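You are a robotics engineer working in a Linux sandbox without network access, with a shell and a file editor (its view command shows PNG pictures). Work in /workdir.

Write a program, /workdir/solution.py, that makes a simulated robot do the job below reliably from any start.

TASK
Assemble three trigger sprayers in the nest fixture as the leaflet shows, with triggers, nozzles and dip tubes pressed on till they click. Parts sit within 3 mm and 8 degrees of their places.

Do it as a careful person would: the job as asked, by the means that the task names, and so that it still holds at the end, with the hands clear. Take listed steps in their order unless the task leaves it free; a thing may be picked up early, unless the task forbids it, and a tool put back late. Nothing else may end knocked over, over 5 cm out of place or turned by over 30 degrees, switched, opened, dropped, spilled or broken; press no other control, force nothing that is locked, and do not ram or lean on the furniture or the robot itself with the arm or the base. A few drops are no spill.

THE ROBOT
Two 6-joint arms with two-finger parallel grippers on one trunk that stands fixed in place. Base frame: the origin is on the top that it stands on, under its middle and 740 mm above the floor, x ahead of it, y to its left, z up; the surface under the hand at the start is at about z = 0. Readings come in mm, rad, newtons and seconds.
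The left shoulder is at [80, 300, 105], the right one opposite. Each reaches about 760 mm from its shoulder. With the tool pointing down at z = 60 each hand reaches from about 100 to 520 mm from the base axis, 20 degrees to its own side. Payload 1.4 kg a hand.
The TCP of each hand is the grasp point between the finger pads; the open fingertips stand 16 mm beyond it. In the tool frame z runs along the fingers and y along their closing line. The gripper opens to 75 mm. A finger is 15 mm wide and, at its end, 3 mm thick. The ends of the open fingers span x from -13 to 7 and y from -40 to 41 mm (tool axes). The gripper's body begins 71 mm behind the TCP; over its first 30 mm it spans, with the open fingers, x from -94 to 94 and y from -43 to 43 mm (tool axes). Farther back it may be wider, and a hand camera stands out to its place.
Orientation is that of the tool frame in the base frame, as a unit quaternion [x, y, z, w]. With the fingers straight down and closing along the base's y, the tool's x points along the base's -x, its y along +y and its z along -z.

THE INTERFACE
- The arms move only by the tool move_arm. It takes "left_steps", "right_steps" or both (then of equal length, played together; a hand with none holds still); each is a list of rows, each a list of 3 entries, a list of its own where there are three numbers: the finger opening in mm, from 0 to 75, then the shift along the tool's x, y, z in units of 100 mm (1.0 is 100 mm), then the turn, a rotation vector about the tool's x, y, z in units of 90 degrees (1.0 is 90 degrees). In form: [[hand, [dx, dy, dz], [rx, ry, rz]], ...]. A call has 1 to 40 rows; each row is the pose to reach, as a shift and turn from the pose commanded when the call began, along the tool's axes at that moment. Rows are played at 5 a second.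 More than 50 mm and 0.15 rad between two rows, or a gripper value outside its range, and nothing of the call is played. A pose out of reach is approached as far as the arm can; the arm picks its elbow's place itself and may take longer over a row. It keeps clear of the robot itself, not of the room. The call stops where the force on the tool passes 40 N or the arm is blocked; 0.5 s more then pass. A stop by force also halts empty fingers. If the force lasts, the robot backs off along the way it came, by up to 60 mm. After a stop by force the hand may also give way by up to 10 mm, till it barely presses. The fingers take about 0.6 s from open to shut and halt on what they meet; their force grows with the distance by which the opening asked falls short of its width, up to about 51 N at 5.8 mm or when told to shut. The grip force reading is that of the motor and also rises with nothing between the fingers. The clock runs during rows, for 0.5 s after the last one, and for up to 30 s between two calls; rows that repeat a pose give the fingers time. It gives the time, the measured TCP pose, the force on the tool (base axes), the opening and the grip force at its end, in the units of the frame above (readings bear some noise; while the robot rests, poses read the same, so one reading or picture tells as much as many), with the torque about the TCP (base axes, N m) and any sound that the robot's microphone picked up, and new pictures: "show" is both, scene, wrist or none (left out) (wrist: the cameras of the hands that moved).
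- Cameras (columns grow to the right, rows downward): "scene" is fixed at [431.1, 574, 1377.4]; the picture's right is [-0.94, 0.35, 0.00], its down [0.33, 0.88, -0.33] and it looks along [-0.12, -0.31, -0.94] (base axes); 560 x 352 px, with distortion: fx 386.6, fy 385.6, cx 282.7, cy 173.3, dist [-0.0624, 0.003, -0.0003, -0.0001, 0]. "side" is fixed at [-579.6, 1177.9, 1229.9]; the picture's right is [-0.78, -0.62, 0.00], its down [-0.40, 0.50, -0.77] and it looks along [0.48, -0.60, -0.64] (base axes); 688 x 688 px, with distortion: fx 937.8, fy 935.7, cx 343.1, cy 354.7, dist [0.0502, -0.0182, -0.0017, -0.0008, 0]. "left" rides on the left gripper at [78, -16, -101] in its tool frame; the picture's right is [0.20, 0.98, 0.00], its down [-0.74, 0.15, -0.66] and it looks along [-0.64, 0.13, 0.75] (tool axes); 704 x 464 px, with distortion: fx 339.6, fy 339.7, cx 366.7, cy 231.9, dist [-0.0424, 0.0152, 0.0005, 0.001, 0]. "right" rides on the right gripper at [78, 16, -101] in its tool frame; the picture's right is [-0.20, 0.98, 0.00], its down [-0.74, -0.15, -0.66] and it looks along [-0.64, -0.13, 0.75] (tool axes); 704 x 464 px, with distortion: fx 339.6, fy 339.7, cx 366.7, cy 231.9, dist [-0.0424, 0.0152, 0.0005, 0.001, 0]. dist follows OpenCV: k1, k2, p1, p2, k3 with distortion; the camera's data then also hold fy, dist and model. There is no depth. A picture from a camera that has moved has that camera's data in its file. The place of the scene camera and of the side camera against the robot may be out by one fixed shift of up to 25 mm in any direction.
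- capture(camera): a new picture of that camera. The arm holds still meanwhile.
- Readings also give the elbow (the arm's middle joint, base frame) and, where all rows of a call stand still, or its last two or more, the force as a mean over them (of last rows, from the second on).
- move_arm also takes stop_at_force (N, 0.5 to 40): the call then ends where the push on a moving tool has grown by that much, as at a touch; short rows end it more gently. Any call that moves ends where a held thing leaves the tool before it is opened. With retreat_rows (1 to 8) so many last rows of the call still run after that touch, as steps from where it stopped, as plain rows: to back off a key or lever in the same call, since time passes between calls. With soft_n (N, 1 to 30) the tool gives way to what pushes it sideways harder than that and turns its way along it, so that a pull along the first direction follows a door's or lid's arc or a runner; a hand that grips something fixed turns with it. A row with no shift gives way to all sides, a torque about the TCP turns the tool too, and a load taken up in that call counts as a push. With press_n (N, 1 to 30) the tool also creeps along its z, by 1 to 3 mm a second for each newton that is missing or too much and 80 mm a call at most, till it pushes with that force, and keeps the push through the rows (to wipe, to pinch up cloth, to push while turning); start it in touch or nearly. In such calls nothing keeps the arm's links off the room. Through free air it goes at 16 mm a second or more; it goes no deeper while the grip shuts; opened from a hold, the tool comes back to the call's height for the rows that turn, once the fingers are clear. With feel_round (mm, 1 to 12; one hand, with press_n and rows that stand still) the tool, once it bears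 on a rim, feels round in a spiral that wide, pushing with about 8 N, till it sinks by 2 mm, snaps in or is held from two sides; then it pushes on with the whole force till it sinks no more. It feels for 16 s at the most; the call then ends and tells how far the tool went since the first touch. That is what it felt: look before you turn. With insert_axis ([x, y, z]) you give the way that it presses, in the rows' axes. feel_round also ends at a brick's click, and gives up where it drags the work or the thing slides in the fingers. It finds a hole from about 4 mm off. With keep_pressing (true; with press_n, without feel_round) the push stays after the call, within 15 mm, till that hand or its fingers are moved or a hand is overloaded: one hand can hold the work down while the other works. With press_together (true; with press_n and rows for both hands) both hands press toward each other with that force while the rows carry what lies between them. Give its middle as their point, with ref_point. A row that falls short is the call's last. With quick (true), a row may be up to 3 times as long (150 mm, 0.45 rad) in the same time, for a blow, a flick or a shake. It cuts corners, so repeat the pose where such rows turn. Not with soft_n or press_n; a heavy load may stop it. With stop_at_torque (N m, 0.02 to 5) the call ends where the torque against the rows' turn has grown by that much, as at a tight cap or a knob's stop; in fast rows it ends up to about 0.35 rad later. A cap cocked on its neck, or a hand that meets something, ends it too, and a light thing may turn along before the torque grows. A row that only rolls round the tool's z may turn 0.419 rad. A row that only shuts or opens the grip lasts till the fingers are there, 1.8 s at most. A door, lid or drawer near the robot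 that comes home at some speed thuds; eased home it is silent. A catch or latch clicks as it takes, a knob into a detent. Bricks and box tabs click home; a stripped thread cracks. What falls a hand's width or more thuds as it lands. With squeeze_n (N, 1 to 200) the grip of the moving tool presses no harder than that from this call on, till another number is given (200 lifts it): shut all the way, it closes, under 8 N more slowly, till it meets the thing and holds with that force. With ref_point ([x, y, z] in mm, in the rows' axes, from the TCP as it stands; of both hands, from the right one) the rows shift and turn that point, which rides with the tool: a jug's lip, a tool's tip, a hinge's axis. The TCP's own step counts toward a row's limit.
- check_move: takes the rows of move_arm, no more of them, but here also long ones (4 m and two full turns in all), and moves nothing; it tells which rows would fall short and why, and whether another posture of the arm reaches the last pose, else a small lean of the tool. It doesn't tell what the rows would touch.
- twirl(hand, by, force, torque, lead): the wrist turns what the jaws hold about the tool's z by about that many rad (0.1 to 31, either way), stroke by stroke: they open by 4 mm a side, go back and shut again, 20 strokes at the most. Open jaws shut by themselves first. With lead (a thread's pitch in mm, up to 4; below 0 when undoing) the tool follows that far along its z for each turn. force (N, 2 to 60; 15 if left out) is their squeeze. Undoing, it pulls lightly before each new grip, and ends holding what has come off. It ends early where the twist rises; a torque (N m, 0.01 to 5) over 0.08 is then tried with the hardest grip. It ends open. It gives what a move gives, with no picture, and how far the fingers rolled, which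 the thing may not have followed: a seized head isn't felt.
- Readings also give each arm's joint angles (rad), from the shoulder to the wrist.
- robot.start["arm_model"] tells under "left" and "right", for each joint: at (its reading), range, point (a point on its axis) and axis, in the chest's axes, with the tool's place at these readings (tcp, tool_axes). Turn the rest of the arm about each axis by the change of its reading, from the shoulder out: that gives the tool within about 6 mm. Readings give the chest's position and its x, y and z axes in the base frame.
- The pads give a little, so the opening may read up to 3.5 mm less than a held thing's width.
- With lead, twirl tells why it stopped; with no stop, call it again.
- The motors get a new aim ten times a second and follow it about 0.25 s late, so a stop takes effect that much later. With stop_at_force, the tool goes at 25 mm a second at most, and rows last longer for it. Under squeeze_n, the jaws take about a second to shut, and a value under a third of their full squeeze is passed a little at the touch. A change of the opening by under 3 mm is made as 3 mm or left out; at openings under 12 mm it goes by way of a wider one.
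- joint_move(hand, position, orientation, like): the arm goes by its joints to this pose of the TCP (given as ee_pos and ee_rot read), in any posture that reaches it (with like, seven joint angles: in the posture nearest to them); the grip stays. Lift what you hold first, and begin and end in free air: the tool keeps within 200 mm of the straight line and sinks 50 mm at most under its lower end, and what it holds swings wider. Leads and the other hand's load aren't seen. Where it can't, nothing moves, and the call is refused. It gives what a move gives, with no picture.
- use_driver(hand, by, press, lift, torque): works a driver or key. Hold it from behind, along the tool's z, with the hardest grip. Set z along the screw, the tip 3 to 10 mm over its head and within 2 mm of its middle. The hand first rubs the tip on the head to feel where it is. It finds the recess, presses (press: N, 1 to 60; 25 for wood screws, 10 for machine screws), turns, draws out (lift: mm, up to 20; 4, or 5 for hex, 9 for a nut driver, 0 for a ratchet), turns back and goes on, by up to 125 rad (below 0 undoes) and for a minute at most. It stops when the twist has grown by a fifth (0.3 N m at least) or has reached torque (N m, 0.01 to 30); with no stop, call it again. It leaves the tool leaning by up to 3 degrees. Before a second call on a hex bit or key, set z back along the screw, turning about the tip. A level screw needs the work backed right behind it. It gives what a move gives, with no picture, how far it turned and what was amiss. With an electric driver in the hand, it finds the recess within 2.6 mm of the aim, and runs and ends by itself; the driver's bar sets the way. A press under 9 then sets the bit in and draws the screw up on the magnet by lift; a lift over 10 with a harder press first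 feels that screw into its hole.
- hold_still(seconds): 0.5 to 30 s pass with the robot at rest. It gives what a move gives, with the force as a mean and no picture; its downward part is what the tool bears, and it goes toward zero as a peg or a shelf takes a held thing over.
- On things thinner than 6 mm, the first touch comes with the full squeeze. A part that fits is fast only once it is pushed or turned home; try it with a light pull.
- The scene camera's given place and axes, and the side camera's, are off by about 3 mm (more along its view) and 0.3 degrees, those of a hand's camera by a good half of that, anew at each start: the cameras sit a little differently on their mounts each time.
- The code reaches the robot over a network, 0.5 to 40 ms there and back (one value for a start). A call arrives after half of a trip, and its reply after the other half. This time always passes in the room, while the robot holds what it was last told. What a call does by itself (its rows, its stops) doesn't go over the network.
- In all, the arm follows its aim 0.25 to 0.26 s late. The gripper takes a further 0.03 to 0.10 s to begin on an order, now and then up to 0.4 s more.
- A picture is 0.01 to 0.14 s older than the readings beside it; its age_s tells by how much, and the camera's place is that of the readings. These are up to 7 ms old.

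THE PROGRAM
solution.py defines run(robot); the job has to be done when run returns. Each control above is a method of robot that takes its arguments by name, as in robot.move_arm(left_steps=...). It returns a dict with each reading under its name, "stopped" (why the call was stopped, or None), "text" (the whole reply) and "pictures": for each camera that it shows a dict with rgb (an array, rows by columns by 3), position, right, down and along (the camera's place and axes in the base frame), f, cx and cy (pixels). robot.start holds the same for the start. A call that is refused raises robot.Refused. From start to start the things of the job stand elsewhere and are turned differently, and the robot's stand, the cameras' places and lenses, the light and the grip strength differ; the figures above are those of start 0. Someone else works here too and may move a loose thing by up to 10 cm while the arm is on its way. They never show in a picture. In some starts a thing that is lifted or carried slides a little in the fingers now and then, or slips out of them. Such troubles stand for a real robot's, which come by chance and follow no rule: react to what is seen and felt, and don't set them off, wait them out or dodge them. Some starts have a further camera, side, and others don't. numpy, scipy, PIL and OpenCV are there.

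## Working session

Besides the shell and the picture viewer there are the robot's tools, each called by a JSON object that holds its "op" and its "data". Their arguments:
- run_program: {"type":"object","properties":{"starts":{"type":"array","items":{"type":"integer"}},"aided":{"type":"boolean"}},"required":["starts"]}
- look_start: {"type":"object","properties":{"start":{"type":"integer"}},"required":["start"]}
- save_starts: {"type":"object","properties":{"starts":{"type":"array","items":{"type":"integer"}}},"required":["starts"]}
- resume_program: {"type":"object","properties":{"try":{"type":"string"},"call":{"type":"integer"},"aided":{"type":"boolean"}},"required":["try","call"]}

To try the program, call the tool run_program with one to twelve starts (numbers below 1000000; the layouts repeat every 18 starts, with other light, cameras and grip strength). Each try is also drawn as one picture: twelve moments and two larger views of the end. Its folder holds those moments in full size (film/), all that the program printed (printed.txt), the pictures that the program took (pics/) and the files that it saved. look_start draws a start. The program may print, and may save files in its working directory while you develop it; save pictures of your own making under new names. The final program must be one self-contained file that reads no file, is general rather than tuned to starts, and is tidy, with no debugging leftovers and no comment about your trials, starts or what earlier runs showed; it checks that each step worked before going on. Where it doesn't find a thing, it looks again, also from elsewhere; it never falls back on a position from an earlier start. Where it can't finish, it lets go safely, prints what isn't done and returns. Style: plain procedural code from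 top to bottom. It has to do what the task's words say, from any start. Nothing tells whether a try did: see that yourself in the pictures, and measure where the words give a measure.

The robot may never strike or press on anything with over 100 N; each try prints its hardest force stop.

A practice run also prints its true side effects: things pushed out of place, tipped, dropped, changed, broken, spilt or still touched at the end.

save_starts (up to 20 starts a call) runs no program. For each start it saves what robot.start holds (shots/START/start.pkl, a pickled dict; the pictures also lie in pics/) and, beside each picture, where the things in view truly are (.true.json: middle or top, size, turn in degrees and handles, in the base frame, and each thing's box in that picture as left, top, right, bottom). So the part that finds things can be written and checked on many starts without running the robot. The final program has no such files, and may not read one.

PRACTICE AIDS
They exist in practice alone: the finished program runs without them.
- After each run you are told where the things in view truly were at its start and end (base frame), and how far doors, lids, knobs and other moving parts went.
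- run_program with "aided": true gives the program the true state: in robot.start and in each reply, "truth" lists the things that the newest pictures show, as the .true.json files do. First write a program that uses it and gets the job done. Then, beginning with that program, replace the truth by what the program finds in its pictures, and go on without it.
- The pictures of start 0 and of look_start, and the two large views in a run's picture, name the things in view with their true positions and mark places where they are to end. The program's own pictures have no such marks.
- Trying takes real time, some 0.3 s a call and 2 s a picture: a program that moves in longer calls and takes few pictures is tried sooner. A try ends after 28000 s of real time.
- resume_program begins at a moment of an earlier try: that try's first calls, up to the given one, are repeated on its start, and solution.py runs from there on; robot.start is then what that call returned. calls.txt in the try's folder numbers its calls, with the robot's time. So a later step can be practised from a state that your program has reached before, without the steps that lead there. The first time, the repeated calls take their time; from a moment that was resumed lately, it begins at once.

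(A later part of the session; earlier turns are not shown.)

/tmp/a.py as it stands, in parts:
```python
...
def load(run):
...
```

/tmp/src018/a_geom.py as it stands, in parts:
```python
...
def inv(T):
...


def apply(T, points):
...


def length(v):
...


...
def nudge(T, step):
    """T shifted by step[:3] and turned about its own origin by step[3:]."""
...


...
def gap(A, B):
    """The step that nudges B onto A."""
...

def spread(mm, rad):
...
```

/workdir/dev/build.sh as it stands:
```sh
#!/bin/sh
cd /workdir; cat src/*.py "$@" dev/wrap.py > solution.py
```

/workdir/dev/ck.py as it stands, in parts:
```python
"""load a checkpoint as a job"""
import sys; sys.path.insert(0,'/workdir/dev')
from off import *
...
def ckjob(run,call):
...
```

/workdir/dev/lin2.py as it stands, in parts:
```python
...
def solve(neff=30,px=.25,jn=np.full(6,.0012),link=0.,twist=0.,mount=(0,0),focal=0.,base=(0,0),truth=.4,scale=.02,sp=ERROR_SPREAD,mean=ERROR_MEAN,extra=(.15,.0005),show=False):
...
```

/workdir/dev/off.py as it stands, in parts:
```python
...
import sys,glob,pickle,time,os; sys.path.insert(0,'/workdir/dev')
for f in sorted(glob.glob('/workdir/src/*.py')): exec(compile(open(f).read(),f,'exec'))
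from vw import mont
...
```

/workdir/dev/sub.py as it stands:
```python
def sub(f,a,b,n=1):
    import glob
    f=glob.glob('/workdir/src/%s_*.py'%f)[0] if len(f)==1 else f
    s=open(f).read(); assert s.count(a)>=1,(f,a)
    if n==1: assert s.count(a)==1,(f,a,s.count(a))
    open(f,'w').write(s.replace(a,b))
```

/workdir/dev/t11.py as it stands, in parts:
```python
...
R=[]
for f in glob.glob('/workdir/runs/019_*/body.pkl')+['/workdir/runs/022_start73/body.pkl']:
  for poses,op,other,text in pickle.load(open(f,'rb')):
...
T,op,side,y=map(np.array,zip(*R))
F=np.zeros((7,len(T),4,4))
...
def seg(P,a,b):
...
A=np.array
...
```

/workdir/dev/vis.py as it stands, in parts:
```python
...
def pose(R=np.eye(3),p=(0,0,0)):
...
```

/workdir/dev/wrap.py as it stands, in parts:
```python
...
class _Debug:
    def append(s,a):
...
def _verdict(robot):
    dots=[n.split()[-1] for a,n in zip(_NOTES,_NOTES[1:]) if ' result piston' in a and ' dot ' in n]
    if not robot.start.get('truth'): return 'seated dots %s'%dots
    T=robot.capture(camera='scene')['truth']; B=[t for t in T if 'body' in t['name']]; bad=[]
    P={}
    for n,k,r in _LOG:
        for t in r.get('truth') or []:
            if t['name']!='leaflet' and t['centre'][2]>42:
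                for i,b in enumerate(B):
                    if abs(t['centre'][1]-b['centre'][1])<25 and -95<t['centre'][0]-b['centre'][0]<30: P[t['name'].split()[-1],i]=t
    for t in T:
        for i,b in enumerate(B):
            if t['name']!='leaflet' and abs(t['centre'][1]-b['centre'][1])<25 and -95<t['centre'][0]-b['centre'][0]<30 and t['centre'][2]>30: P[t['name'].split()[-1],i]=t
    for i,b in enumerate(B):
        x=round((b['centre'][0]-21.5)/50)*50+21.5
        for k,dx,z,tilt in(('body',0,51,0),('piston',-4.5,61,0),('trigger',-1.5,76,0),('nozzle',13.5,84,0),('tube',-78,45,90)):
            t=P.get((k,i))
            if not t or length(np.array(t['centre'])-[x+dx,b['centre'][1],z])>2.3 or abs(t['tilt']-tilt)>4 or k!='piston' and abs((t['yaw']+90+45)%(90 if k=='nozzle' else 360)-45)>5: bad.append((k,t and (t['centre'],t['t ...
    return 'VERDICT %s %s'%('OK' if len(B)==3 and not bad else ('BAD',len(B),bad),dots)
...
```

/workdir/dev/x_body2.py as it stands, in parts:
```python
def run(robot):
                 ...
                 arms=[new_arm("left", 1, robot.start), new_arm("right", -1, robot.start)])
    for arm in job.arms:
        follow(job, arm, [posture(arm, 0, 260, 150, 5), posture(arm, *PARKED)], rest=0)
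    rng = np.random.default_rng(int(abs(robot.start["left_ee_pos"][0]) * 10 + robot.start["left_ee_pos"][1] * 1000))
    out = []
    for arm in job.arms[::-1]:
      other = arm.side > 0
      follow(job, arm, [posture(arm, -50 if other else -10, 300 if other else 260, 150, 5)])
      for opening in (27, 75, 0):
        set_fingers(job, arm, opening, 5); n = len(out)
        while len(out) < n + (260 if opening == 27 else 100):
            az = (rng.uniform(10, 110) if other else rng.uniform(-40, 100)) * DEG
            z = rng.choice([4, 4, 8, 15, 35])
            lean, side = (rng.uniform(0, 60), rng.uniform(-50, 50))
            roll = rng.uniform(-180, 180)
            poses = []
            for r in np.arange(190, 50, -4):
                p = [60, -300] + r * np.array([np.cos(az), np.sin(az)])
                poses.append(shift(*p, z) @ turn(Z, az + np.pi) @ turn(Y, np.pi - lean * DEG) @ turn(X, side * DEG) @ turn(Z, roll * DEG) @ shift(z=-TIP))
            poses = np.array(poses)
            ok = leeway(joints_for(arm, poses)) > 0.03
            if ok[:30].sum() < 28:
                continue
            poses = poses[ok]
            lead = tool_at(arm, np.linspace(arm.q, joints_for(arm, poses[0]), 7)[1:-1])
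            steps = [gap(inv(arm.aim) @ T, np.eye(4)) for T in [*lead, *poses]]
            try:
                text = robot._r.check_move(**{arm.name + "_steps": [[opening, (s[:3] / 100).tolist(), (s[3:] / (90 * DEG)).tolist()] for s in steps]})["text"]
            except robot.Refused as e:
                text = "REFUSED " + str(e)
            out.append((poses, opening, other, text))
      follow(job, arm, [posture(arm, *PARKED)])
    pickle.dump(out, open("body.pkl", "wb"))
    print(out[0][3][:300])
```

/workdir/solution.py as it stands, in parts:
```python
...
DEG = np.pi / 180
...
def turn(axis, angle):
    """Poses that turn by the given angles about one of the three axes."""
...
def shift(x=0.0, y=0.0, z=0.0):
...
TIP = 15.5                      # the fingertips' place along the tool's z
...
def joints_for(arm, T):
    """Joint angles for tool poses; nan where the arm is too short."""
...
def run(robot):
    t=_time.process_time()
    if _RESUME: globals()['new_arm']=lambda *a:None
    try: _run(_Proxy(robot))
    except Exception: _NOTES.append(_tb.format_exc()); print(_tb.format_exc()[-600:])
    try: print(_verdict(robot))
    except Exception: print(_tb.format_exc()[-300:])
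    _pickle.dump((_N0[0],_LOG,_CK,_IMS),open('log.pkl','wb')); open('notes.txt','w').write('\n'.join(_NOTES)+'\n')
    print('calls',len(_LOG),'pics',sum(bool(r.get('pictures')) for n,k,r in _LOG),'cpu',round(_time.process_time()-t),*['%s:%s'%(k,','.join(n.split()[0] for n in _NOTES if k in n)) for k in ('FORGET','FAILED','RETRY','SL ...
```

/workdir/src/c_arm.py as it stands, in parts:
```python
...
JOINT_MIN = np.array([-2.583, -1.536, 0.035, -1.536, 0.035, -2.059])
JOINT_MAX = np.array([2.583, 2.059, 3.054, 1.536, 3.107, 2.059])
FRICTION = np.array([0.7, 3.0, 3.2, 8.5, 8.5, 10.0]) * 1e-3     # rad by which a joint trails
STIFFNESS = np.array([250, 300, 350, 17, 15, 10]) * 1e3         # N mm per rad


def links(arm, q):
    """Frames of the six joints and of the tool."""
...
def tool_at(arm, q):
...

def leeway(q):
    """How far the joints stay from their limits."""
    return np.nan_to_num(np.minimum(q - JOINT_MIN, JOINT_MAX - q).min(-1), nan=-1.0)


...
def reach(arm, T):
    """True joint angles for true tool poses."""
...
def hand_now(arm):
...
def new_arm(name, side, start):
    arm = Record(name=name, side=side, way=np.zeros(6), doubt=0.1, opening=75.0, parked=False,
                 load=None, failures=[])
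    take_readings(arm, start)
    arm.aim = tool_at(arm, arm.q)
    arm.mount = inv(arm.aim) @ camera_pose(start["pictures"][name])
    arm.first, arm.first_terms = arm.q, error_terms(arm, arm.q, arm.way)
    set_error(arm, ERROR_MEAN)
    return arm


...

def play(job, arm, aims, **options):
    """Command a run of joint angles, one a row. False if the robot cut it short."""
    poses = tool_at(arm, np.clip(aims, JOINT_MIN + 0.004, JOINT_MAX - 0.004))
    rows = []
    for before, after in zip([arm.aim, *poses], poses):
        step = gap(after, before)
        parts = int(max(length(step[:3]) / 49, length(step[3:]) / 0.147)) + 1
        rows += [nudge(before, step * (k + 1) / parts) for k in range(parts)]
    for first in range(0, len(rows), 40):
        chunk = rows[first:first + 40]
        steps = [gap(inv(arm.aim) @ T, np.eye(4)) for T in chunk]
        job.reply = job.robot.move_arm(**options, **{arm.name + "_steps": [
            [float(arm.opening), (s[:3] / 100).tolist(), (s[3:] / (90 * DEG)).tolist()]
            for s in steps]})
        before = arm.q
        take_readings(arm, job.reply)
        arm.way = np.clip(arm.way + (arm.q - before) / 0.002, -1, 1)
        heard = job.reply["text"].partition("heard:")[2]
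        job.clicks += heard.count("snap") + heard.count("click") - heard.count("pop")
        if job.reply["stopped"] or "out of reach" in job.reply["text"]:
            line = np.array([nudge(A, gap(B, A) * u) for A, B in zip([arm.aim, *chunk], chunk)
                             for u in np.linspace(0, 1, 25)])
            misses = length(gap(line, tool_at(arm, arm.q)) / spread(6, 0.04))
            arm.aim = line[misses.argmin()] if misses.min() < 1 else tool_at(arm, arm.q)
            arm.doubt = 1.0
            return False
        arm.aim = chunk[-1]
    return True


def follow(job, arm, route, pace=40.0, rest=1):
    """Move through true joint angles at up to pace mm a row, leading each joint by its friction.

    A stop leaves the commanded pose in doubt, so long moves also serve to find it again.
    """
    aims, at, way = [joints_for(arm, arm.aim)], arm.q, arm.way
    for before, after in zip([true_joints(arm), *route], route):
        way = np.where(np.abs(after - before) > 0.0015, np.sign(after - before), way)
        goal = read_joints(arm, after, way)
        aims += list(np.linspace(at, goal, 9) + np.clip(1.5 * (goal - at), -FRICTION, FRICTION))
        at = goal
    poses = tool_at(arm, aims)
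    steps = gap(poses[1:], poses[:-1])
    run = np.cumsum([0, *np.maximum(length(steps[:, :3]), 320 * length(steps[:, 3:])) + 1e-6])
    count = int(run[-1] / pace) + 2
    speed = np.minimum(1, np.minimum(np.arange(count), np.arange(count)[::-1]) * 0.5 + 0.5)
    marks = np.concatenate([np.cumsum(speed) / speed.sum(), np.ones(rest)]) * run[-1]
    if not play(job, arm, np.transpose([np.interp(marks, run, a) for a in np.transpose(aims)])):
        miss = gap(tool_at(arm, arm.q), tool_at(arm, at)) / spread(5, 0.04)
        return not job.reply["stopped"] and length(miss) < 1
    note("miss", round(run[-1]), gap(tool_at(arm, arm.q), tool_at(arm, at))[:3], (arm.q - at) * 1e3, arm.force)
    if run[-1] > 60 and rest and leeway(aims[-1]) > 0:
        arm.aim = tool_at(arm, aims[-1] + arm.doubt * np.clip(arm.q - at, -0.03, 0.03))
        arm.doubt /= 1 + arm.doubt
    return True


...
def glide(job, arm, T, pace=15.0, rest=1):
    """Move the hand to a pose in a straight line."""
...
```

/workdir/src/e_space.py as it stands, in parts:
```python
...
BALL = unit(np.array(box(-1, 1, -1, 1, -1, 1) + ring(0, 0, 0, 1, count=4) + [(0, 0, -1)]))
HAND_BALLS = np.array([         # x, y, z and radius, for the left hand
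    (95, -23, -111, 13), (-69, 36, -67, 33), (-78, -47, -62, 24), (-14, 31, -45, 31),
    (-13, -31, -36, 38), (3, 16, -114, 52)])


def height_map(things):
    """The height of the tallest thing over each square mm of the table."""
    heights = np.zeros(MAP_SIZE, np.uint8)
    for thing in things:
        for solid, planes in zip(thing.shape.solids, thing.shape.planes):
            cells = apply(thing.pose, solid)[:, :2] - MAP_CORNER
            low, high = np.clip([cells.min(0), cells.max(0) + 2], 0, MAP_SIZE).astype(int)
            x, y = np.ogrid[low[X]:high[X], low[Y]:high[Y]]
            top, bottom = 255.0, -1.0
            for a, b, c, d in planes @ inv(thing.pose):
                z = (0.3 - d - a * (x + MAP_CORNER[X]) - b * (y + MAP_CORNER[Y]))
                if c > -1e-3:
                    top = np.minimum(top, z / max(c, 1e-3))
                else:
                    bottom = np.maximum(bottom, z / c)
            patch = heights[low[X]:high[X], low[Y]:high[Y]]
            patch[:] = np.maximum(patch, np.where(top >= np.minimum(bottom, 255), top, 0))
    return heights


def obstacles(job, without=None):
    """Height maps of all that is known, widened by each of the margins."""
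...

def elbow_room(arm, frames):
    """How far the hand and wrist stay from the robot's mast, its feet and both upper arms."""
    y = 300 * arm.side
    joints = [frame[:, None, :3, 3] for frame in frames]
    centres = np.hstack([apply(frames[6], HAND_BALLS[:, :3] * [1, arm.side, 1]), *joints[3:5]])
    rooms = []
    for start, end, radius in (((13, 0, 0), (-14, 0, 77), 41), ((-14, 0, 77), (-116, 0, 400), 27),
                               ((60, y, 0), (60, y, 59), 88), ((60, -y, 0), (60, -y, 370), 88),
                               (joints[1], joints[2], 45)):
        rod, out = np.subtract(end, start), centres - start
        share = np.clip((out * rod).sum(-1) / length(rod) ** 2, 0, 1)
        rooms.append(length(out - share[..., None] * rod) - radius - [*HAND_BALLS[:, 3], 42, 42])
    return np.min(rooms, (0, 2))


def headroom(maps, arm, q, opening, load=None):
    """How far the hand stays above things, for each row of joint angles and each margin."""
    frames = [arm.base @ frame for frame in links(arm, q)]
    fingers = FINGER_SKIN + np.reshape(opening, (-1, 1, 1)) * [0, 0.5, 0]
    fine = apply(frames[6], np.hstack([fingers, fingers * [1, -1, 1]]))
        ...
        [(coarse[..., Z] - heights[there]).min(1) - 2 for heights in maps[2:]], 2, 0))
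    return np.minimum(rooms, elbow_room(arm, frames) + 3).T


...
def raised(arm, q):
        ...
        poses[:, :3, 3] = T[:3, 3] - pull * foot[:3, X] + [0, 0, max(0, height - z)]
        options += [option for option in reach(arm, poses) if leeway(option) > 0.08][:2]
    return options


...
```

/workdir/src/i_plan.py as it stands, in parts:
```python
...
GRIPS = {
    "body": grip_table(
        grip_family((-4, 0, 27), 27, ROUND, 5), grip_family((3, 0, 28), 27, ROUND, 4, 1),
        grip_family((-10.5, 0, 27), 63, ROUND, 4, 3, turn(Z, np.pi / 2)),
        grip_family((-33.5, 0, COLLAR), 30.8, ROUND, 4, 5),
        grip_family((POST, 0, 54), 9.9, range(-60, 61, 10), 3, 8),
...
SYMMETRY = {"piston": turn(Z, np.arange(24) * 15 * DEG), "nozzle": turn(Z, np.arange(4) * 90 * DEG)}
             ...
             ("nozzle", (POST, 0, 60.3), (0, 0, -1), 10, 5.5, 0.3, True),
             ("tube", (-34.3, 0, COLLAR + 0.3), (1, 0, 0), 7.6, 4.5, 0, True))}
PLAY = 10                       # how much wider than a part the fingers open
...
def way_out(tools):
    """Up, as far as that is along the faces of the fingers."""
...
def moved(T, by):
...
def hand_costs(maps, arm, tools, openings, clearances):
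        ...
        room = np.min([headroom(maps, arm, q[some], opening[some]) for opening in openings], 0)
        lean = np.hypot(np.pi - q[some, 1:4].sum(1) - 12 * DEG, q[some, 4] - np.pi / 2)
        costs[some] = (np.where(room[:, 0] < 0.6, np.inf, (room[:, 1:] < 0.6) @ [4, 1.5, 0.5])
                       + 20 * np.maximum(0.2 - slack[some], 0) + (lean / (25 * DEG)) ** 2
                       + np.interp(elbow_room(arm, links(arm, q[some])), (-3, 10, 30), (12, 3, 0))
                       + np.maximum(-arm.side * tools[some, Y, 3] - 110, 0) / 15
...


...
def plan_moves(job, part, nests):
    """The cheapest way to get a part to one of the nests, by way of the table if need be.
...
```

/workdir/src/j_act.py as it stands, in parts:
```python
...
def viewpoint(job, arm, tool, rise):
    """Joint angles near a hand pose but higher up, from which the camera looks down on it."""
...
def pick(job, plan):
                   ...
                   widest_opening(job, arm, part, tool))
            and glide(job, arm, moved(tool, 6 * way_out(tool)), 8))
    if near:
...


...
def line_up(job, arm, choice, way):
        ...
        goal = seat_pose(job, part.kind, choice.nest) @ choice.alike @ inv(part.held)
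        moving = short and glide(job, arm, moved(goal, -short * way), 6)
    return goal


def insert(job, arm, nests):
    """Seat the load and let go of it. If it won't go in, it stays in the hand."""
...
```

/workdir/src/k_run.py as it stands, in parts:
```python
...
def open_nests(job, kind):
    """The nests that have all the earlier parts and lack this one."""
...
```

```bash
cd /workdir && python3 - <<'EOF'
import pickle,glob,numpy as np
np.set_printoptions(precision=3,suppress=True,linewidth=200)
n0,L,CK,IMS=pickle.load(open('/workdir/runs/021_start89/log.pkl','rb'))
for c in (262,263,265,267,270,271): print(c,L[c-1][2]['left_joint angles'])
import zlib,re
from types import SimpleNamespace
print(pickle.loads(zlib.decompress(CK[251]))['arms'][0]['error'][:6])
num=lambda s:[float(x) for x in re.findall(r'-?\d+\.?\d*',s)]
for run in sorted(glob.glob('/workdir/runs/02[01]_*')):
    n0,L,CK,IMS=pickle.load(open(run+'/log.pkl','rb')); N=open(run+'/notes.txt').read().split('\n'); E={a['name']:a['error'][:6] for a in pickle.loads(zlib.decompress(CK[min(CK)]))['arms']}; n=0
    for l,nx in zip(N,N[1:]):
        w=l.split()
        if len(w)>2 and w[1]=='miss' and ' in ' not in nx and 'FED' not in nx and 'WEDGED' not in nx:
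            _,k,r=L[int(w[0])-1]; h='left' if 'left_steps' in k else 'right'; dq=np.array(num(l.split('[')[2])); j=abs(dq).argmax(); q=np.delete(r[h+'_joint angles'],2)
            if abs(dq[j])>26 and n<3: n+=1; print(run[-2:],w[0],w[2],h,'joint',j,dq[j],'at',q[j],'err %.3f'%E[h][j],num(l.split('[')[1]))
EOF
```

```text
262 [1.316, 0.187, 0.0, 1.895, 0.815, 2.023, 1.229]
263 [0.15, 0.637, 0.0, 1.007, 1.468, 1.546, 0.152]
265 [0.157, 0.656, 0.0, 1.002, 1.466, 1.555, 0.152]
267 [0.159, 0.67, 0.0, 1.007, 1.466, 1.553, 0.152]
270 [0.159, 0.635, 0.0, 1.016, 1.468, 1.555, 0.154]
271 [0.157, 0.637, 0.0, 1.009, 1.468, 1.555, 0.152]
[-0.001  0.012 -0.01   0.078 -0.011 -0.009]
20 358 59 right joint 2 30.2 at 1.309 err -0.004 [-4.2, -2.3, -2.7]
20 447 468 left joint 2 -32.9 at 0.826 err -0.004 [2.5, -1.8, 4.6]
22 122 464 left joint 2 -27.9 at 0.682 err -0.008 [2.0, -1.0, 1.6]
22 150 150 right joint 2 28.8 at 0.703 err -0.003 [6.1, -3.4, -4.1]
22 574 741 right joint 2 44.3 at 0.717 err -0.003 [-4.4, 1.7, -2.5]
23 45 323 left joint 2 -53.0 at 0.585 err -0.008 [0.5, 2.1, 1.8]
23 540 486 left joint 2 52.2 at 0.834 err -0.008 [-3.0, 6.8, 0.8]
23 662 52 left joint 3 -30.4 at 0.307 err 0.022 [4.8, 0.7, 0.0]
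26 329 559 left joint 2 70.1 at 0.634 err -0.007 [-2.5, -0.3, 2.5]
27 168 292 left joint 2 -39.1 at 0.878 err -0.007 [3.3, -2.0, 1.5]
27 331 64 right joint 2 54.2 at 0.834 err -0.003 [-2.1, 0.5, -4.6]
27 334 6 right joint 2 47.0 at 0.963 err -0.003 [-5.6, 1.5, -5.6]
34 524 6 left joint 3 -69.8 at -0.403 err 0.061 [-9.0, -0.3, -15.6]
34 525 40 left joint 3 -77.0 at -0.361 err 0.061 [-8.6, -0.4, -14.2]
34 528 532 left joint 2 68.4 at 1.916 err -0.009 [-8.6, 0.7, -14.6]
74 226 35 left joint 2 27.9 at 1.319 err -0.005 [0.2, 0.7, -5.3]
74 339 22 left joint 3 34.5 at 1.302 err 0.065 [-2.5, 3.6, 12.4]
74 435 30 left joint 2 -35.1 at 0.637 err -0.005 [2.4, -2.9, 2.0]
78 577 120 left joint 3 28.1 at 0.204 err 0.014 [-1.0, 2.3, 0.4]
82 375 344 left joint 2 -35.3 at 0.546 err -0.005 [1.9, -0.9, 1.6]
82 394 24 left joint 2 -29.4 at 0.552 err -0.005 [0.5, -0.2, -0.4]
84 345 363 left joint 2 32.7 at 1.023 err -0.005 [-1.5, 2.8, -0.8]
85 83 605 left joint 3 -29.8 at 1.349 err 0.057 [7.9, 0.5, 5.3]
85 304 7 right joint 2 27.1 at 0.829 err -0.003 [-1.6, -1.3, -2.3]
85 545 11 right joint 2 27.5 at 0.543 err -0.003 [1.6, -6.3, -5.3]
86 151 17 right joint 2 -27.0 at 0.538 err -0.004 [2.0, 1.1, 2.0]
86 219 1251 right joint 2 -36.4 at 0.607 err -0.004 [-1.5, 1.0, 1.2]
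86 332 23 left joint 2 -29.3 at 0.562 err -0.007 [1.2, -0.6, 1.1]
89 263 544 left joint 3 -37.1 at 1.468 err 0.078 [7.5, -1.7, -0.6]
89 265 32 left joint 3 -39.9 at 1.466 err 0.078 [9.9, -1.3, 0.4]
89 270 43 left joint 3 -34.0 at 1.468 err 0.078 [6.2, -1.1, -2.2]
```

```bash
cd /workdir && python3 - <<'EOF'
import sys,re,glob; sys.path.insert(0,'/workdir/dev')
from sub import sub
sub('c','''def leeway(q):
    """How far the joints stay from their limits."""
    return np.nan_to_num(np.minimum(q - JOINT_MIN, JOINT_MAX - q).min(-1), nan=-1.0)''','''def leeway(arm, q):
    """How far the joints stay from their limits, both truly and as they are read."""
    both = np.array([q, q - arm.error[:6]])
    return np.nan_to_num(np.minimum(both - JOINT_MIN, JOINT_MAX - both).min((0, -1)), nan=-1.0)''')
sub('c','''    if run[-1] > 60 and rest and leeway(aims[-1]) > 0:
        arm.aim = tool_at(arm, aims[-1] + arm.doubt * np.clip(arm.q - at, -0.03, 0.03))
        arm.doubt /= 1 + arm.doubt
    return True
''','''    if rest and pace > CREEP:
        correct_aim(arm, gap(tool_at(arm, arm.q), tool_at(arm, at)))
    return True
''')
sub('c','''    """Move through true joint angles at up to pace mm a row, leading each joint by its friction.

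    A stop leaves the commanded pose in doubt, so long moves also serve to find it again.
    """
''','''    """Move through true joint angles at up to pace mm a row, leading each joint by its friction."""
''')
sub('c','''            arm.doubt = 1.0
''','''            unsure = np.linalg.solve(lever(arm.aim), np.diag(spread(4, 0.02)))
            arm.doubt = unsure @ unsure.T
''')
sub('c','''def play(job''','''def lever(T):
    """What a small shift and a small turn about the base's origin do to a pose."""
    H = np.eye(6)
    H[:3, 3:] = np.cross(np.eye(3), T[:3, 3]).T
    return H


def correct_aim(arm, miss):
    """Track the commanded pose, which a stop leaves in doubt, by how free moves miss their ends."""
    H = lever(arm.aim)
    weight = np.linalg.inv(H @ arm.doubt @ H.T + np.diag(spread(1, 0.005) ** 2))
    gain = arm.doubt @ H.T @ weight / max(1, miss @ weight @ miss / 12)
    arm.aim = nudge(arm.aim, H @ gain @ miss)
    arm.doubt = arm.doubt - gain @ H @ arm.doubt + DRIFT


def play(job''')
sub('c','doubt=0.1,','doubt=DRIFT,')
sub('c','''# N mm per rad
''','''# N mm per rad
DRIFT = np.diag(spread(0.04, 5e-5) ** 2)                        # of the commanded pose, each move
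CREEP = 5                                                       # mm a row, where a touch may come
''')
sub('e','if leeway(option) > 0.08','if leeway(arm, option) > 0.05')
for f in glob.glob('/workdir/src/*.py'):
    s=open(f).read(); s=re.sub(r'leeway\((.*?) - arm\.error\[:6\]\)',r'leeway(arm, \1)',s); s=re.sub(r'(glide\(job, arm, [^\n]*?), 5\)',r'\1, CREEP)',s); open(f,'w').write(s)
sub('e','''    (95, -23, -111, 13), (-69, 36, -67, 33), (-78, -47, -62, 24), (-14, 31, -45, 31),
    (-13, -31, -36, 38), (3, 16, -114, 52)])''','''    (87, -20, -111, 13), (-84, 50, -62, 14), (-84, -50, -62, 14), (-10, 14, -16, 27),
    (-10, -14, -16, 27), (-30, 0, -96, 62)])''')
sub('e','''(((13, 0, 0), (-14, 0, 77), 41), ((-14, 0, 77), (-116, 0, 400), 27),
                               ((60, y, 0), (60, y, 59), 88), ((60, -y, 0), (60, -y, 370), 88),
                               (joints[1], joints[2], 45)):''','''(
            ((35, 0, 0), (-3, 0, 82), 38), ((-3, 0, 82), (-99, 0, 400), 25),
            *[((60, foot - 71, 51), (60, foot + 71, 51), 36) for foot in (y, -y)],
            ((60, -y, 100), (60, -y, 370), 45), (joints[1], joints[2], 42)):''')
sub('i','COLLAR + 0.3','COLLAR + 0.9')
EOF
grep -n "leeway\|CREEP" src/*.py | cut -c1-140; cat > /tmp/a.py <<'EOF'
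import sys; sys.path.insert(0,'/workdir/dev')
from ck import *
for run,call,kind in (('021_start73',438,'nozzle'),('021_start79',349,'trigger'),('021_start74',222,'trigger')):
    job=ckjob(run,call)
    for p in job.parts:
        if p.kind==kind and p.nest is None and p.pose[0,3]<140:
            print(run,p.pose[:3,3]); maps=obstacles(job,p); g=GRIPS[kind]
            tools=((p.pose@SYMMETRY.get(kind,np.eye(4)[None]))[:,None]@g.poses).reshape(-1,4,4); tools=tools[tools[:,2,2]<-.3]
            for arm in job.arms:
                q=reach(arm,tools); sl=leeway(arm,q); ok=sl>0.04
                if not ok.any(): print(arm.name,'none',sl.max()); continue
                er=elbow_room(arm,links(arm,q[ok])); import off; e=off.elbow_room; off.elbow_room=lambda *a:99; hr=headroom(maps,arm,q[ok],27)[:,0]; off.elbow_room=e
                o=np.argsort(-er+1000*(hr<.6))[:4]
                for k in o: print(arm.name,'slack %.2f elbow %.0f head %.1f'%(sl[ok][k],er[k],hr[k]),tools[ok][k][:3,2],q[ok][k])
EOF
OMP_NUM_THREADS=1 python3 /tmp/a.py
```

```text
src/c_arm.py:9:CREEP = 5                                                       # mm a row, where a touch may come
src/c_arm.py:51:def leeway(arm, q):
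src/c_arm.py:121:    return q[np.minimum(leeway(arm, q), 0.03).argmax()]
src/c_arm.py:227:    if rest and pace > CREEP:
src/c_arm.py:243:    return leeway(arm, route).min() > -0.05 and follow(job, arm, route, pace, rest)
src/e_space.py:124:        options += [option for option in reach(arm, poses) if leeway(arm, option) > 0.05][:2]
src/e_space.py:130:    if leeway(arm, goal) < -0.15:
src/h_survey.py:40:        q = q[leeway(arm, q) > 0.08]
src/i_plan.py:103:    slack = np.min([leeway(arm, reach(arm, moved(tools, by / 6)))
src/j_act.py:136:    slack = leeway(arm, q)
src/j_act.py:173:        if leeway(arm, reach(arm, goal)) > -0.05:
src/j_act.py:192:    if fitted.share > 0.35 and glide(job, arm, tool, CREEP) and shut(job, arm, tool, part.width):
src/j_act.py:286:        if not glide(job, arm, moved(goal, -short * way), CREEP) or arm.force @ way < -7:
src/j_act.py:323:        glide(job, arm, goal, CREEP)
021_start73 [ 127.57 -259.03    0.3 ]
left slack 0.97 elbow 8 head -49.2 [-0.3  -0.85 -0.42] [ 1.29  0.64  1.84 -0.38  1.01 -0.29]
left slack 0.97 elbow 8 head -49.2 [-0.3  -0.85 -0.42] [ 1.29  0.64  1.84 -0.38  1.01 -0.29]
left slack 0.98 elbow 7 head -50.1 [-0.3  -0.85 -0.42] [ 1.29  0.64  1.83 -0.38  1.01 -0.29]
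left slack 0.98 elbow 7 head -50.1 [-0.3  -0.85 -0.42] [ 1.29  0.64  1.83 -0.38  1.01 -0.29]
right slack 0.36 elbow 5 head 1.1 [-0.54  0.19 -0.82] [-0.01  0.08  2.5   1.17  1.39  0.27]
right slack 0.36 elbow 5 head 1.1 [-0.54  0.19 -0.82] [-0.01  0.08  2.5   1.17  1.39  0.27]
right slack 0.23 elbow 15 head -57.7 [-0.85  0.3  -0.42] [-0.08  0.69  2.29  1.3   1.34  0.11]
right slack 0.23 elbow 15 head -57.7 [-0.85  0.3  -0.42] [-0.08  0.69  2.29  1.3   1.34  0.11]
021_start79 [ 123.8  -198.43    4.62]
left slack 0.34 elbow 4 head 5.8 [ 0.25 -0.14 -0.96] [1.44 0.92 0.89 1.16 1.78 0.91]
left slack 0.34 elbow 4 head 7.6 [ 0.25 -0.14 -0.96] [1.44 0.92 0.89 1.17 1.78 0.91]
left slack 0.56 elbow -0 head 6.8 [ 0.39 -0.22 -0.9 ] [1.5  0.78 1.15 0.94 1.93 0.93]
left slack 0.56 elbow -1 head 5.0 [ 0.39 -0.22 -0.9 ] [1.49 0.79 1.15 0.94 1.93 0.93]
right slack 0.46 elbow 18 head 4.7 [-0.48  0.27 -0.83] [0.2  0.05 2.5  1.06 1.2  0.62]
right slack 0.46 elbow 17 head 6.3 [-0.48  0.27 -0.83] [0.2  0.05 2.5  1.07 1.2  0.62]
right slack 0.49 elbow 14 head 5.3 [-0.35  0.2  -0.92] [ 0.29 -0.14  2.55  1.04  1.27  0.76]
right slack 0.48 elbow 14 head 7.1 [-0.35  0.2  -0.92] [ 0.29 -0.15  2.55  1.05  1.27  0.76]
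021_start74 [ 111.61 -139.3     4.78]
left slack 0.12 elbow 24 head 6.3 [-0.22  0.07 -0.97] [1.33 0.94 0.91 1.42 1.35 1.02]
left slack 0.11 elbow 24 head 8.1 [-0.22  0.07 -0.97] [1.33 0.94 0.91 1.43 1.35 1.02]
left slack 0.26 elbow 23 head 7.3 [-0.06  0.02 -1.  ] [1.38 0.81 1.08 1.28 1.5  1.08]
left slack 0.25 elbow 22 head 9.1 [-0.06  0.02 -1.  ] [1.38 0.81 1.08 1.28 1.5  1.09]
right slack 0.50 elbow 34 head 4.8 [-0.53  0.16 -0.83] [0.59 0.12 2.39 1.03 1.12 0.79]
right slack 0.49 elbow 34 head 6.5 [-0.53  0.16 -0.83] [0.59 0.12 2.39 1.04 1.12 0.79]
right slack 0.54 elbow 32 head 5.5 [-0.38  0.11 -0.92] [ 0.68 -0.04  2.44  0.99  1.23  0.93]
right slack 0.53 elbow 31 head 7.2 [-0.38  0.11 -0.92] [ 0.68 -0.04  2.43  1.    1.23  0.93]
```

```bash
cd /workdir && python3 - <<'EOF'
s=open('/workdir/dev/x_body2.py').read()
s=s.replace('for opening in (27, 75, 0):','for opening in (27,):').replace('(260 if opening == 27 else 100)','(300 if other else 450)').replace('rng.choice([4, 4, 8, 15, 35])','rng.choice([4, 4, 10])')
s=s.replace('''lean, side = (rng.uniform(0, 60), rng.uniform(-50, 50))
            roll = rng.uniform(-180, 180)''','''lean, roll = rng.uniform(-50, 50), rng.uniform(-180, 180)
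            if not other and len(out) < 12:
                az, lean, roll, z = 31 * DEG, -15 - 6 * (len(out) % 6), -20, (4, 10)[len(out) // 6]''')
s=s.replace('turn(Z, az + np.pi) @ turn(Y, np.pi - lean * DEG) @ turn(X, side * DEG) @ turn(Z, roll * DEG)','turn(Z, roll * DEG) @ turn(Y, np.pi - lean * DEG)').replace('np.arange(190, 50, -4)','np.arange(160, 55, -3)')
s=s.replace('if ok[:30].sum() < 28:','if ok[:30].sum() < 28 and len(out) >= 12:').replace('    print(out[0][3][:300])','    print([o[3][32:36] for o in out[:12]]); raise SystemError')
open('/workdir/dev/x_body3.py','w').write(s)
EOF
dev/build.sh dev/x_body3.py; sed -i 's/try: print(_verdict(robot))/try: pass/' solution.py
```

```text
(no output)
```

{"op": "run_program", "data": {"starts": [73], "aided": true}}

```text
start 73: the program ran to its end; ended at 11 s after 4 calls; force stops 0; side effects: none; picture: runs/023_start73/film.png
truly, at the start (base frame, mm): sprayer body middle [273.0, 480.0, 35.0], turned -16.0 degrees; pump piston middle [235.0, -32.0, 10.0], turned -114.0 degrees; sprayer body middle [505.0, 516.0, 35.0], turned 115.0 degrees; pump piston middle [419.0, -214.0, 10.0], turned 39.0 degrees; sprayer body middle [155.0, 186.0, 35.0], turned -59.0 degrees; pump piston middle [257.0, -120.0, 18.0], turned 148.0 degrees; blue trigger middle [168.0, -134.0, 7.0], turned 100.0 degrees; blue nozzle middle [284.0, 188.0, 8.0], turned 105.0 degrees; dip tube middle [235.0, 384.0, 20.0], turned -90.0 degrees; blue trigger middle [252.0, 21.0, 7.0], turned 135.0 degrees; blue nozzle middle [127.0, -260.0, 8.0], turned 70.0 degrees; dip tube middle [235.0, 336.0, 20.0], turned -90.0 degrees; blue trigger middle [469.0, -235.0, 7.0], turned 152.0 degrees; blue nozzle middle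 [143.0, 39.0, 8.0], turned -115.0 degrees; dip tube middle [235.0, 288.0, 20.0], turned -90.0 degrees; leaflet middle [564.0, 56.0, 133.0], turned -99.0 degrees
truly, at the end (base frame, mm): sprayer body middle [273.0, 480.0, 35.0], turned -16.0 degrees; pump piston middle [235.0, -32.0, 10.0], turned -114.0 degrees; sprayer body middle [505.0, 516.0, 35.0], turned 115.0 degrees; pump piston middle [419.0, -214.0, 10.0], turned 39.0 degrees; sprayer body middle [155.0, 186.0, 35.0], turned -59.0 degrees; pump piston middle [257.0, -120.0, 18.0], turned 148.0 degrees; blue trigger middle [168.0, -134.0, 7.0], turned 100.0 degrees; blue nozzle middle [284.0, 188.0, 8.0], turned 105.0 degrees; dip tube middle [235.0, 384.0, 20.0], turned -90.0 degrees; blue trigger middle [252.0, 21.0, 7.0], turned 135.0 degrees; blue nozzle middle [127.0, -260.0, 8.0], turned 70.0 degrees; dip tube middle [235.0, 336.0, 20.0], turned -90.0 degrees; blue trigger middle [469.0, -235.0, 7.0], turned 152.0 degrees; blue nozzle middle [143.0, 39.0, 8.0], turned -115.0 degrees; dip tube middle [235.0, 288.0, 20.0], turned -90.0 degrees; leaflet middle [564.0, 56.0, 133.0], turned -99.0 degrees
Traceback (most recent call last):
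  File "solution.py", line 2322, in run
    try: _run(_Proxy(robot))
         ~~~~^^^^^^^^^^^^^^^
  File "solution.py", line 2257, in run
    ok = leeway(joints_for(arm, poses)) > 0.03
         ~~~~~~^^^^^^^^^^^^^^^^^^^^^^^^
TypeError: leeway() missing 1 required positional argument: 'q'

calls 4 pics 0 cpu 0
```

```bash
cd /workdir && sed -i 's/leeway(joints_for/leeway(arm, joints_for/; s/-15 - 6 \* (len(out) % 6), -20/-15 - 6 * (len(out) % 6), -20/' dev/x_body3.py && cat > /tmp/a.py <<'EOF'
import sys; sys.path.insert(0,'/workdir/dev')
from off import *
a=Record(side=-1,error=np.zeros(30))
for lean in (-15,-27,-45): print([round(float(leeway(a,joints_for(a,shift(60+r*.857,-300+r*.515,4)@turn(Z,-20*DEG)@turn(Y,np.pi-lean*DEG)@shift(z=-TIP)))),2) for r in (160,100,58)])
EOF
python3 /tmp/a.py; dev/build.sh dev/x_body3.py; sed -i 's/try: print(_verdict(robot))/try: pass/; s/; raise SystemError//' solution.py
```

```text
[0.52, 0.48, 0.42]
[0.41, 0.43, 0.41]
[0.24, 0.32, 0.36]
```

{"op": "run_program", "data": {"starts": [73], "aided": true}}

```text
start 73: the program ran to its end; ended at 35 s after 758 calls; force stops 0; side effects: none; picture: runs/024_start73/film.png
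truly, at the start (base frame, mm): sprayer body middle [273.0, 480.0, 35.0], turned -16.0 degrees; pump piston middle [235.0, -32.0, 10.0], turned -114.0 degrees; sprayer body middle [505.0, 516.0, 35.0], turned 115.0 degrees; pump piston middle [419.0, -214.0, 10.0], turned 39.0 degrees; sprayer body middle [155.0, 186.0, 35.0], turned -59.0 degrees; pump piston middle [257.0, -120.0, 18.0], turned 148.0 degrees; blue trigger middle [168.0, -134.0, 7.0], turned 100.0 degrees; blue nozzle middle [284.0, 188.0, 8.0], turned 105.0 degrees; dip tube middle [235.0, 384.0, 20.0], turned -90.0 degrees; blue trigger middle [252.0, 21.0, 7.0], turned 135.0 degrees; blue nozzle middle [127.0, -260.0, 8.0], turned 70.0 degrees; dip tube middle [235.0, 336.0, 20.0], turned -90.0 degrees; blue trigger middle [469.0, -235.0, 7.0], turned 152.0 degrees; blue nozzle middle [143.0, 39.0, 8.0], turned -115.0 degrees; dip tube middle [235.0, 288.0, 20.0], turned -90.0 degrees; leaflet middle [564.0, 56.0, 133.0], turned -99.0 degrees
truly, at the end (base frame, mm): sprayer body middle [273.0, 480.0, 35.0], turned -16.0 degrees; pump piston middle [235.0, -32.0, 10.0], turned -114.0 degrees; sprayer body middle [505.0, 516.0, 35.0], turned 115.0 degrees; pump piston middle [419.0, -214.0, 10.0], turned 39.0 degrees; sprayer body middle [155.0, 186.0, 35.0], turned -59.0 degrees; pump piston middle [257.0, -120.0, 18.0], turned 148.0 degrees; blue trigger middle [168.0, -134.0, 7.0], turned 100.0 degrees; blue nozzle middle [284.0, 188.0, 8.0], turned 105.0 degrees; dip tube middle [235.0, 384.0, 20.0], turned -90.0 degrees; blue trigger middle [252.0, 21.0, 7.0], turned 135.0 degrees; blue nozzle middle [127.0, -260.0, 8.0], turned 70.0 degrees; dip tube middle [235.0, 336.0, 20.0],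 turned -90.0 degrees; blue trigger middle [469.0, -235.0, 7.0], turned 152.0 degrees; blue nozzle middle [143.0, 39.0, 8.0], turned -115.0 degrees; dip tube middle [235.0, 288.0, 20.0], turned -90.0 degrees
[' 36,', ' 40 ', '', '', '', '', ' 35,', ' 39,', '', '', '', '']
calls 8 pics 0 cpu 5
```

```bash
cd /workdir && sed -i "s#\['/workdir/runs/022_start73/body.pkl'\]#['/workdir/runs/024_start73/body.pkl']#" dev/t11.py && cat > /tmp/a.py <<'EOF'
import sys; sys.path.insert(0,'/workdir/dev')
from t11 import *
tip=apply(T,[(0,0,TIP)])[:,0]; r=length(tip[:,:2]-[60,-300]); az=np.arctan2(tip[:,1]+300,tip[:,0]-60)/DEG
for s in (-1,1):
  for lo in range(-40,110,20):
    m=(op==27)&(side==s)&(az>lo)&(az<lo+20)
    if m.sum()>3: print(s,lo,m.sum(),np.bincount(y[m],minlength=3),np.percentile(r[m],[0,25,50,75,100]).round())
def dist2(p):
    S=p[14:].reshape(-1,4); L=np.zeros((len(T),len(S),3))+S[:,:3]; L[:,0,1]*=side
    L[:,3,1]+=(op-27)/2; L[:,4,1]-=(op-27)/2;L[:,1,1]+=(op-27)/2; L[:,2,1]-=(op-27)/2
    P=np.hstack([apply(T,L),F[3][:,None,:3,3],F[4][:,None,:3,3]]); r=np.r_[S[:,3],42,42]
    m1=(A([p[0],0,0]),A([p[1],0,p[2]])); m2=(m1[1],A([p[3],0,400])); Q=P*1; Q[...,1]=abs(Q[...,1])-300; Q[...,0]-=60
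    return np.stack([seg(P,*m1)-p[4],seg(P,*m2)-p[5],seg(Q,A([p[12],-p[6],p[7]]),A([p[12],p[6],p[7]]))-p[8],seg(Q,A([0,0,p[9]]),A([0,0,p[13]]))-p[10],seg(P,apply(F[1],[(0,0,0)]),apply(F[1],[(0,0,264)]))-p[11]],1)-r
p0=np.r_[25,-5,79,-110,35,24, 65,30,40, 80,45,40,0,100, 87,-21,-112,21, -78,18,-58,22,-78,-18,-58,22,-14,20,-14,20,-14,-20,-14,20,-23,-5,-90,50].astype(float)
def res(p):
    d=dist2(p).min((1,2)); return np.r_[np.where(y==1,d,np.minimum(d,0)),(p-p0)/10]
p=p0
for s in (10,5): p=least_squares(res,p,loss='soft_l1',f_scale=s,max_nfev=60).x
print(p[:14].round(),p[14:].reshape(-1,4).round().tolist()); D=dist2(p).min(2); d=D.min(1)
for j in range(5):
    m=(y==1)&(D.argmin(1)==j)
    if m.any(): print(j,m.sum(),np.percentile(d[m],[0,5,25,50,75,95,100]))
print(np.percentile(d[y==0],[0,2,5,10]),np.percentile(d[y==2],[0,25,50,75,100]))
EOF
OMP_NUM_THREADS=1 python3 /tmp/a.py
```

```text
-1 -40 63 [ 2 61  0] [ 58.  88. 106. 122. 160.]
-1 -20 65 [ 4 61  0] [ 58.  85. 100. 123. 160.]
-1 0 54 [ 2 52  0] [ 58.  88. 109. 121. 157.]
-1 20 66 [12 54  0] [ 58.  67. 106. 118. 160.]
-1 40 52 [ 2 50  0] [ 58.  98. 116. 127. 160.]
-1 60 43 [ 1 42  0] [ 58. 105. 130. 139. 154.]
-1 80 19 [ 0 19  0] [109. 134. 144. 152. 157.]
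1 0 8 [0 2 6] [ 70.  94. 103. 112. 148.]
1 20 32 [ 4 16 12] [ 58.  78. 103. 118. 160.]
1 40 52 [ 1 47  4] [ 58. 100. 112. 121. 157.]
1 60 66 [ 0 66  0] [ 76. 116. 131. 139. 160.]
1 80 60 [ 0 60  0] [109. 127. 136. 142. 148.]
1 100 19 [ 0 19  0] [127. 136. 139. 142. 145.]
[ 33.  -5.  91. -96.  36.  24.  71.  48.  42.  80.  39.  46.  -1.  99.] [[84.0, -21.0, -115.0, 13.0], [-68.0, 20.0, -74.0, 28.0], [-76.0, -18.0, -68.0, 23.0], [-18.0, 9.0, -24.0, 23.0], [-13.0, -1.0, -34.0, 34.0], [-20.0, -2.0, -77.0, 45.0]]
0 156 [-12.67  -7.88  -2.65  -0.05   2.53   7.58  14.08]
1 86 [-8.15 -6.43 -1.98 -0.04  2.22  7.33 32.47]
2 369 [-15.7   -6.25  -2.66   0.08   2.46   6.06  22.5 ]
3 1 [-0.02 -0.02 -0.02 -0.02 -0.02 -0.02 -0.02]
4 220 [-8.06 -5.54 -1.86  0.13  1.98  4.61 36.6 ]
[-6.6  -4.63 -3.27 -2.95] [-10.52   8.68  17.18  34.94  70.53]
```

```bash
cd /workdir && python3 - <<'EOF'
import sys,re,glob; sys.path.insert(0,'/workdir/dev')
from sub import sub
s=open('src/e_space.py').read()
a=s.index('HAND_BALLS = '); b=s.index('def height_map')
s=s[:a]+'''HAND_BALLS = np.array([         # x, y, z, radius; y's share of the opening and of the arm's side
    (84, 0, -115, 13, 0, -21), (-20, 0, -77, 46, 0, 0), (-68, 6, -74, 28, 0.5, 0),
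    (-76, -5, -68, 23, -0.5, 0), (-18, -4, -24, 23, 0.5, 0), (-13, 12, -34, 34, -0.5, 0)])


'''+s[b:]
a=s.index('def elbow_room'); b=s.index('def headroom')
s=s[:a]+'''def elbow_room(arm, frames, opening):
    """How far the hand and wrist stay from the robot's mast, its feet and both upper arms."""
    y = 300 * arm.side
    joints = [frame[:, None, :3, 3] for frame in frames]
    across = np.reshape(opening, (-1, 1)) * HAND_BALLS[:, 4] + arm.side * HAND_BALLS[:, 5]
    centres = np.hstack([apply(frames[6], HAND_BALLS[:, :3] + across[..., None] * [0, 1, 0]),
                         *joints[3:5]])
    rooms = []
    for start, end, radius in (
            ((33, 0, 0), (-5, 0, 91), 36), ((-5, 0, 91), (-96, 0, 400), 24),
            *[((60, foot - 71, 48), (60, foot + 71, 48), 41) for foot in (y, -y)],
            ((60, -y, 110), (60, -y, 370), 65), (joints[1], joints[2], 46)):
        rod, out = np.subtract(end, start), centres - start
        share = np.clip((out * rod).sum(-1) / length(rod) ** 2, 0, 1)
        rooms.append(length(out - share[..., None] * rod) - radius - [*HAND_BALLS[:, 3], 42, 42])
    return np.min(rooms, (0, 2))


'''+s[b:]
s=s.replace('elbow_room(arm, frames) + 3','elbow_room(arm, frames, opening) + 3')
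open('src/e_space.py','w').write(s)
sub('i','''                       + np.interp(elbow_room(arm, links(arm, q[some])), (-3, 10, 30), (12, 3, 0))''','''                       + np.interp(elbows, (-3, 8, 16, 30), (30, 8, 2, 0))''')
sub('i','''        lean = np.hypot(''','''        elbows = elbow_room(arm, links(arm, q[some] - arm.error[:6]), openings[0][some])
        lean = np.hypot(''')
sub('j','''        moving = short and glide(job, arm, moved(goal, -short * way), 6)
''','''        moving = short and arrive(job, arm, moved(goal, -short * way), 6)
''')
sub('j','''            and glide(job, arm, moved(tool, 6 * way_out(tool)), 8))''','''            and arrive(job, arm, moved(tool, 6 * way_out(tool)), 8))''')
open('src/c_arm.py','a').write('''
def arrive(job, arm, T, pace):
    """Glide to a pose. False unless the hand gets there."""
    return glide(job, arm, T, pace) and length(gap(hand_now(arm), T)[:3]) < 7

''')
EOF
cat > /tmp/a.py <<'EOF'
import sys; sys.path.insert(0,'/workdir/dev')
from ck import *
for run,call,kind in (('021_start73',438,'nozzle'),('021_start79',349,'trigger'),('021_start74',222,'trigger'),('021_start87',400,'nozzle')):
    job=ckjob(run,call)
    for p in job.parts:
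        if p.kind==kind and p.nest is None and p.pose[0,3]<140:
            pl=plan_moves(job,p,open_nests(job,kind)); T=p.pose@pl.alike@pl.grip; a=pl.arm
            print(run,p.pose[:3,3],a.name,pl.cost,T[:3,2],elbow_room(a,links(a,[reach(a,T)-a.error[:6]]),27),elbow_room(a,links(a,[viewpoint(job,a,T,75)]),75))
EOF
OMP_NUM_THREADS=1 python3 /tmp/a.py; python3 dev/pr.py 021_start74 335 343 trigger; python3 dev/ov.py 021_start74 "335,338,346,349" 4 330 tip
```

```text
021_start73 [ 127.57 -259.03    0.3 ] right 30.95410709796053 [-0.54  0.19 -0.82] [10.43] [16.15]
021_start79 [ 123.8  -198.43    4.62] right 28.607871102421015 [-0.35  0.2  -0.92] [14.39] [10.6]
021_start74 [ 111.61 -139.3     4.78] left 11.628338269971689 [ 0.57 -0.17 -0.8 ] [11.35] [38.15]
021_start87 [ 58.57 -73.8    0.32] right 5.824250358056853 [-0.36  0.44 -0.82] [25.23] [57.97]
021_start87 [ -20.89 -126.47    0.32] right 3.064981648596313 [ 0.19  0.18 -0.97] [29.57] [23.19]
ref [500. 107.  81.]
335 p 0.0 0.0 0.0 | r 0.0 0.0 0.0 | F -1 0 -0 | w 74.9   ([496.0, 113.0, 7.0], 33, 23.0)
336 p -3.9 0.6 -51.7 | r 4.1 9.2 -0.1 | F -4 2 -1 | w 27.0  
337 p -8.2 2.2 -64.9 | r 4.3 9.3 -0.1 | F 2 -1 14 | w 27.0  
338 p -8.2 2.2 -64.9 | r 4.3 9.3 -0.1 | F 2 -2 14 | w 27.0   ([496.0, 113.0, 7.0], 33, 23.0)
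339 p -8.1 3.5 -66.8 | r 4.3 9.4 0.1 | F -1 0 21 | w 27.0  
340 p -9.3 3.4 -66.1 | r 4.3 9.7 0.2 | F 2 -2 20 | w 22.9  
341 p -10.7 3.3 -66.4 | r 4.1 9.9 0.3 | F 1 -2 20 | w 20.0  
342 p -20.0 -0.1 -66.6 | r 3.6 11.8 0.4 | F -1 -4 21 | w 0.0  
343 p -8.0 4.1 -66.1 | r 4.5 9.0 0.4 | F 1 -2 21 | w 26.8  
```

View /workdir/view/a.png

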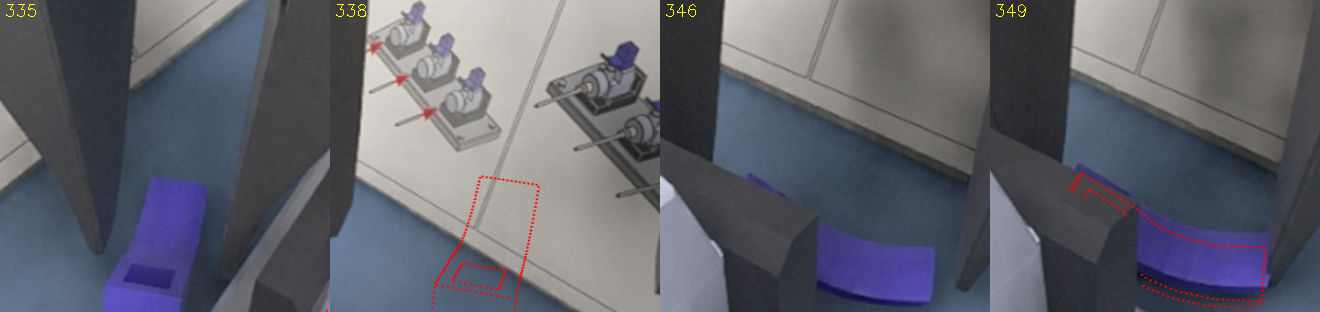

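```bash
cd /workdir && dev/build.sh && OMP_NUM_THREADS=1 python3 dev/t6.py '[3]' && sed -i "s/dots=\[n.split()\[-1\] for/dots=[n.split()[-1][:4] for/" dev/wrap.py && dev/build.sh
```

```text
s5 bod L5 l17(17>35) L2 l38(42/-27>50) L1 t8 | pis L1 L2 L2 t1 | tri L6 l18(26>-6) L5 l20(23>23) L5 t3 | noz L2 L3 L8 t1 | tub l23(10>12) L4 l25(10>12) L5 l25(10>12) L5 t2 | 
```

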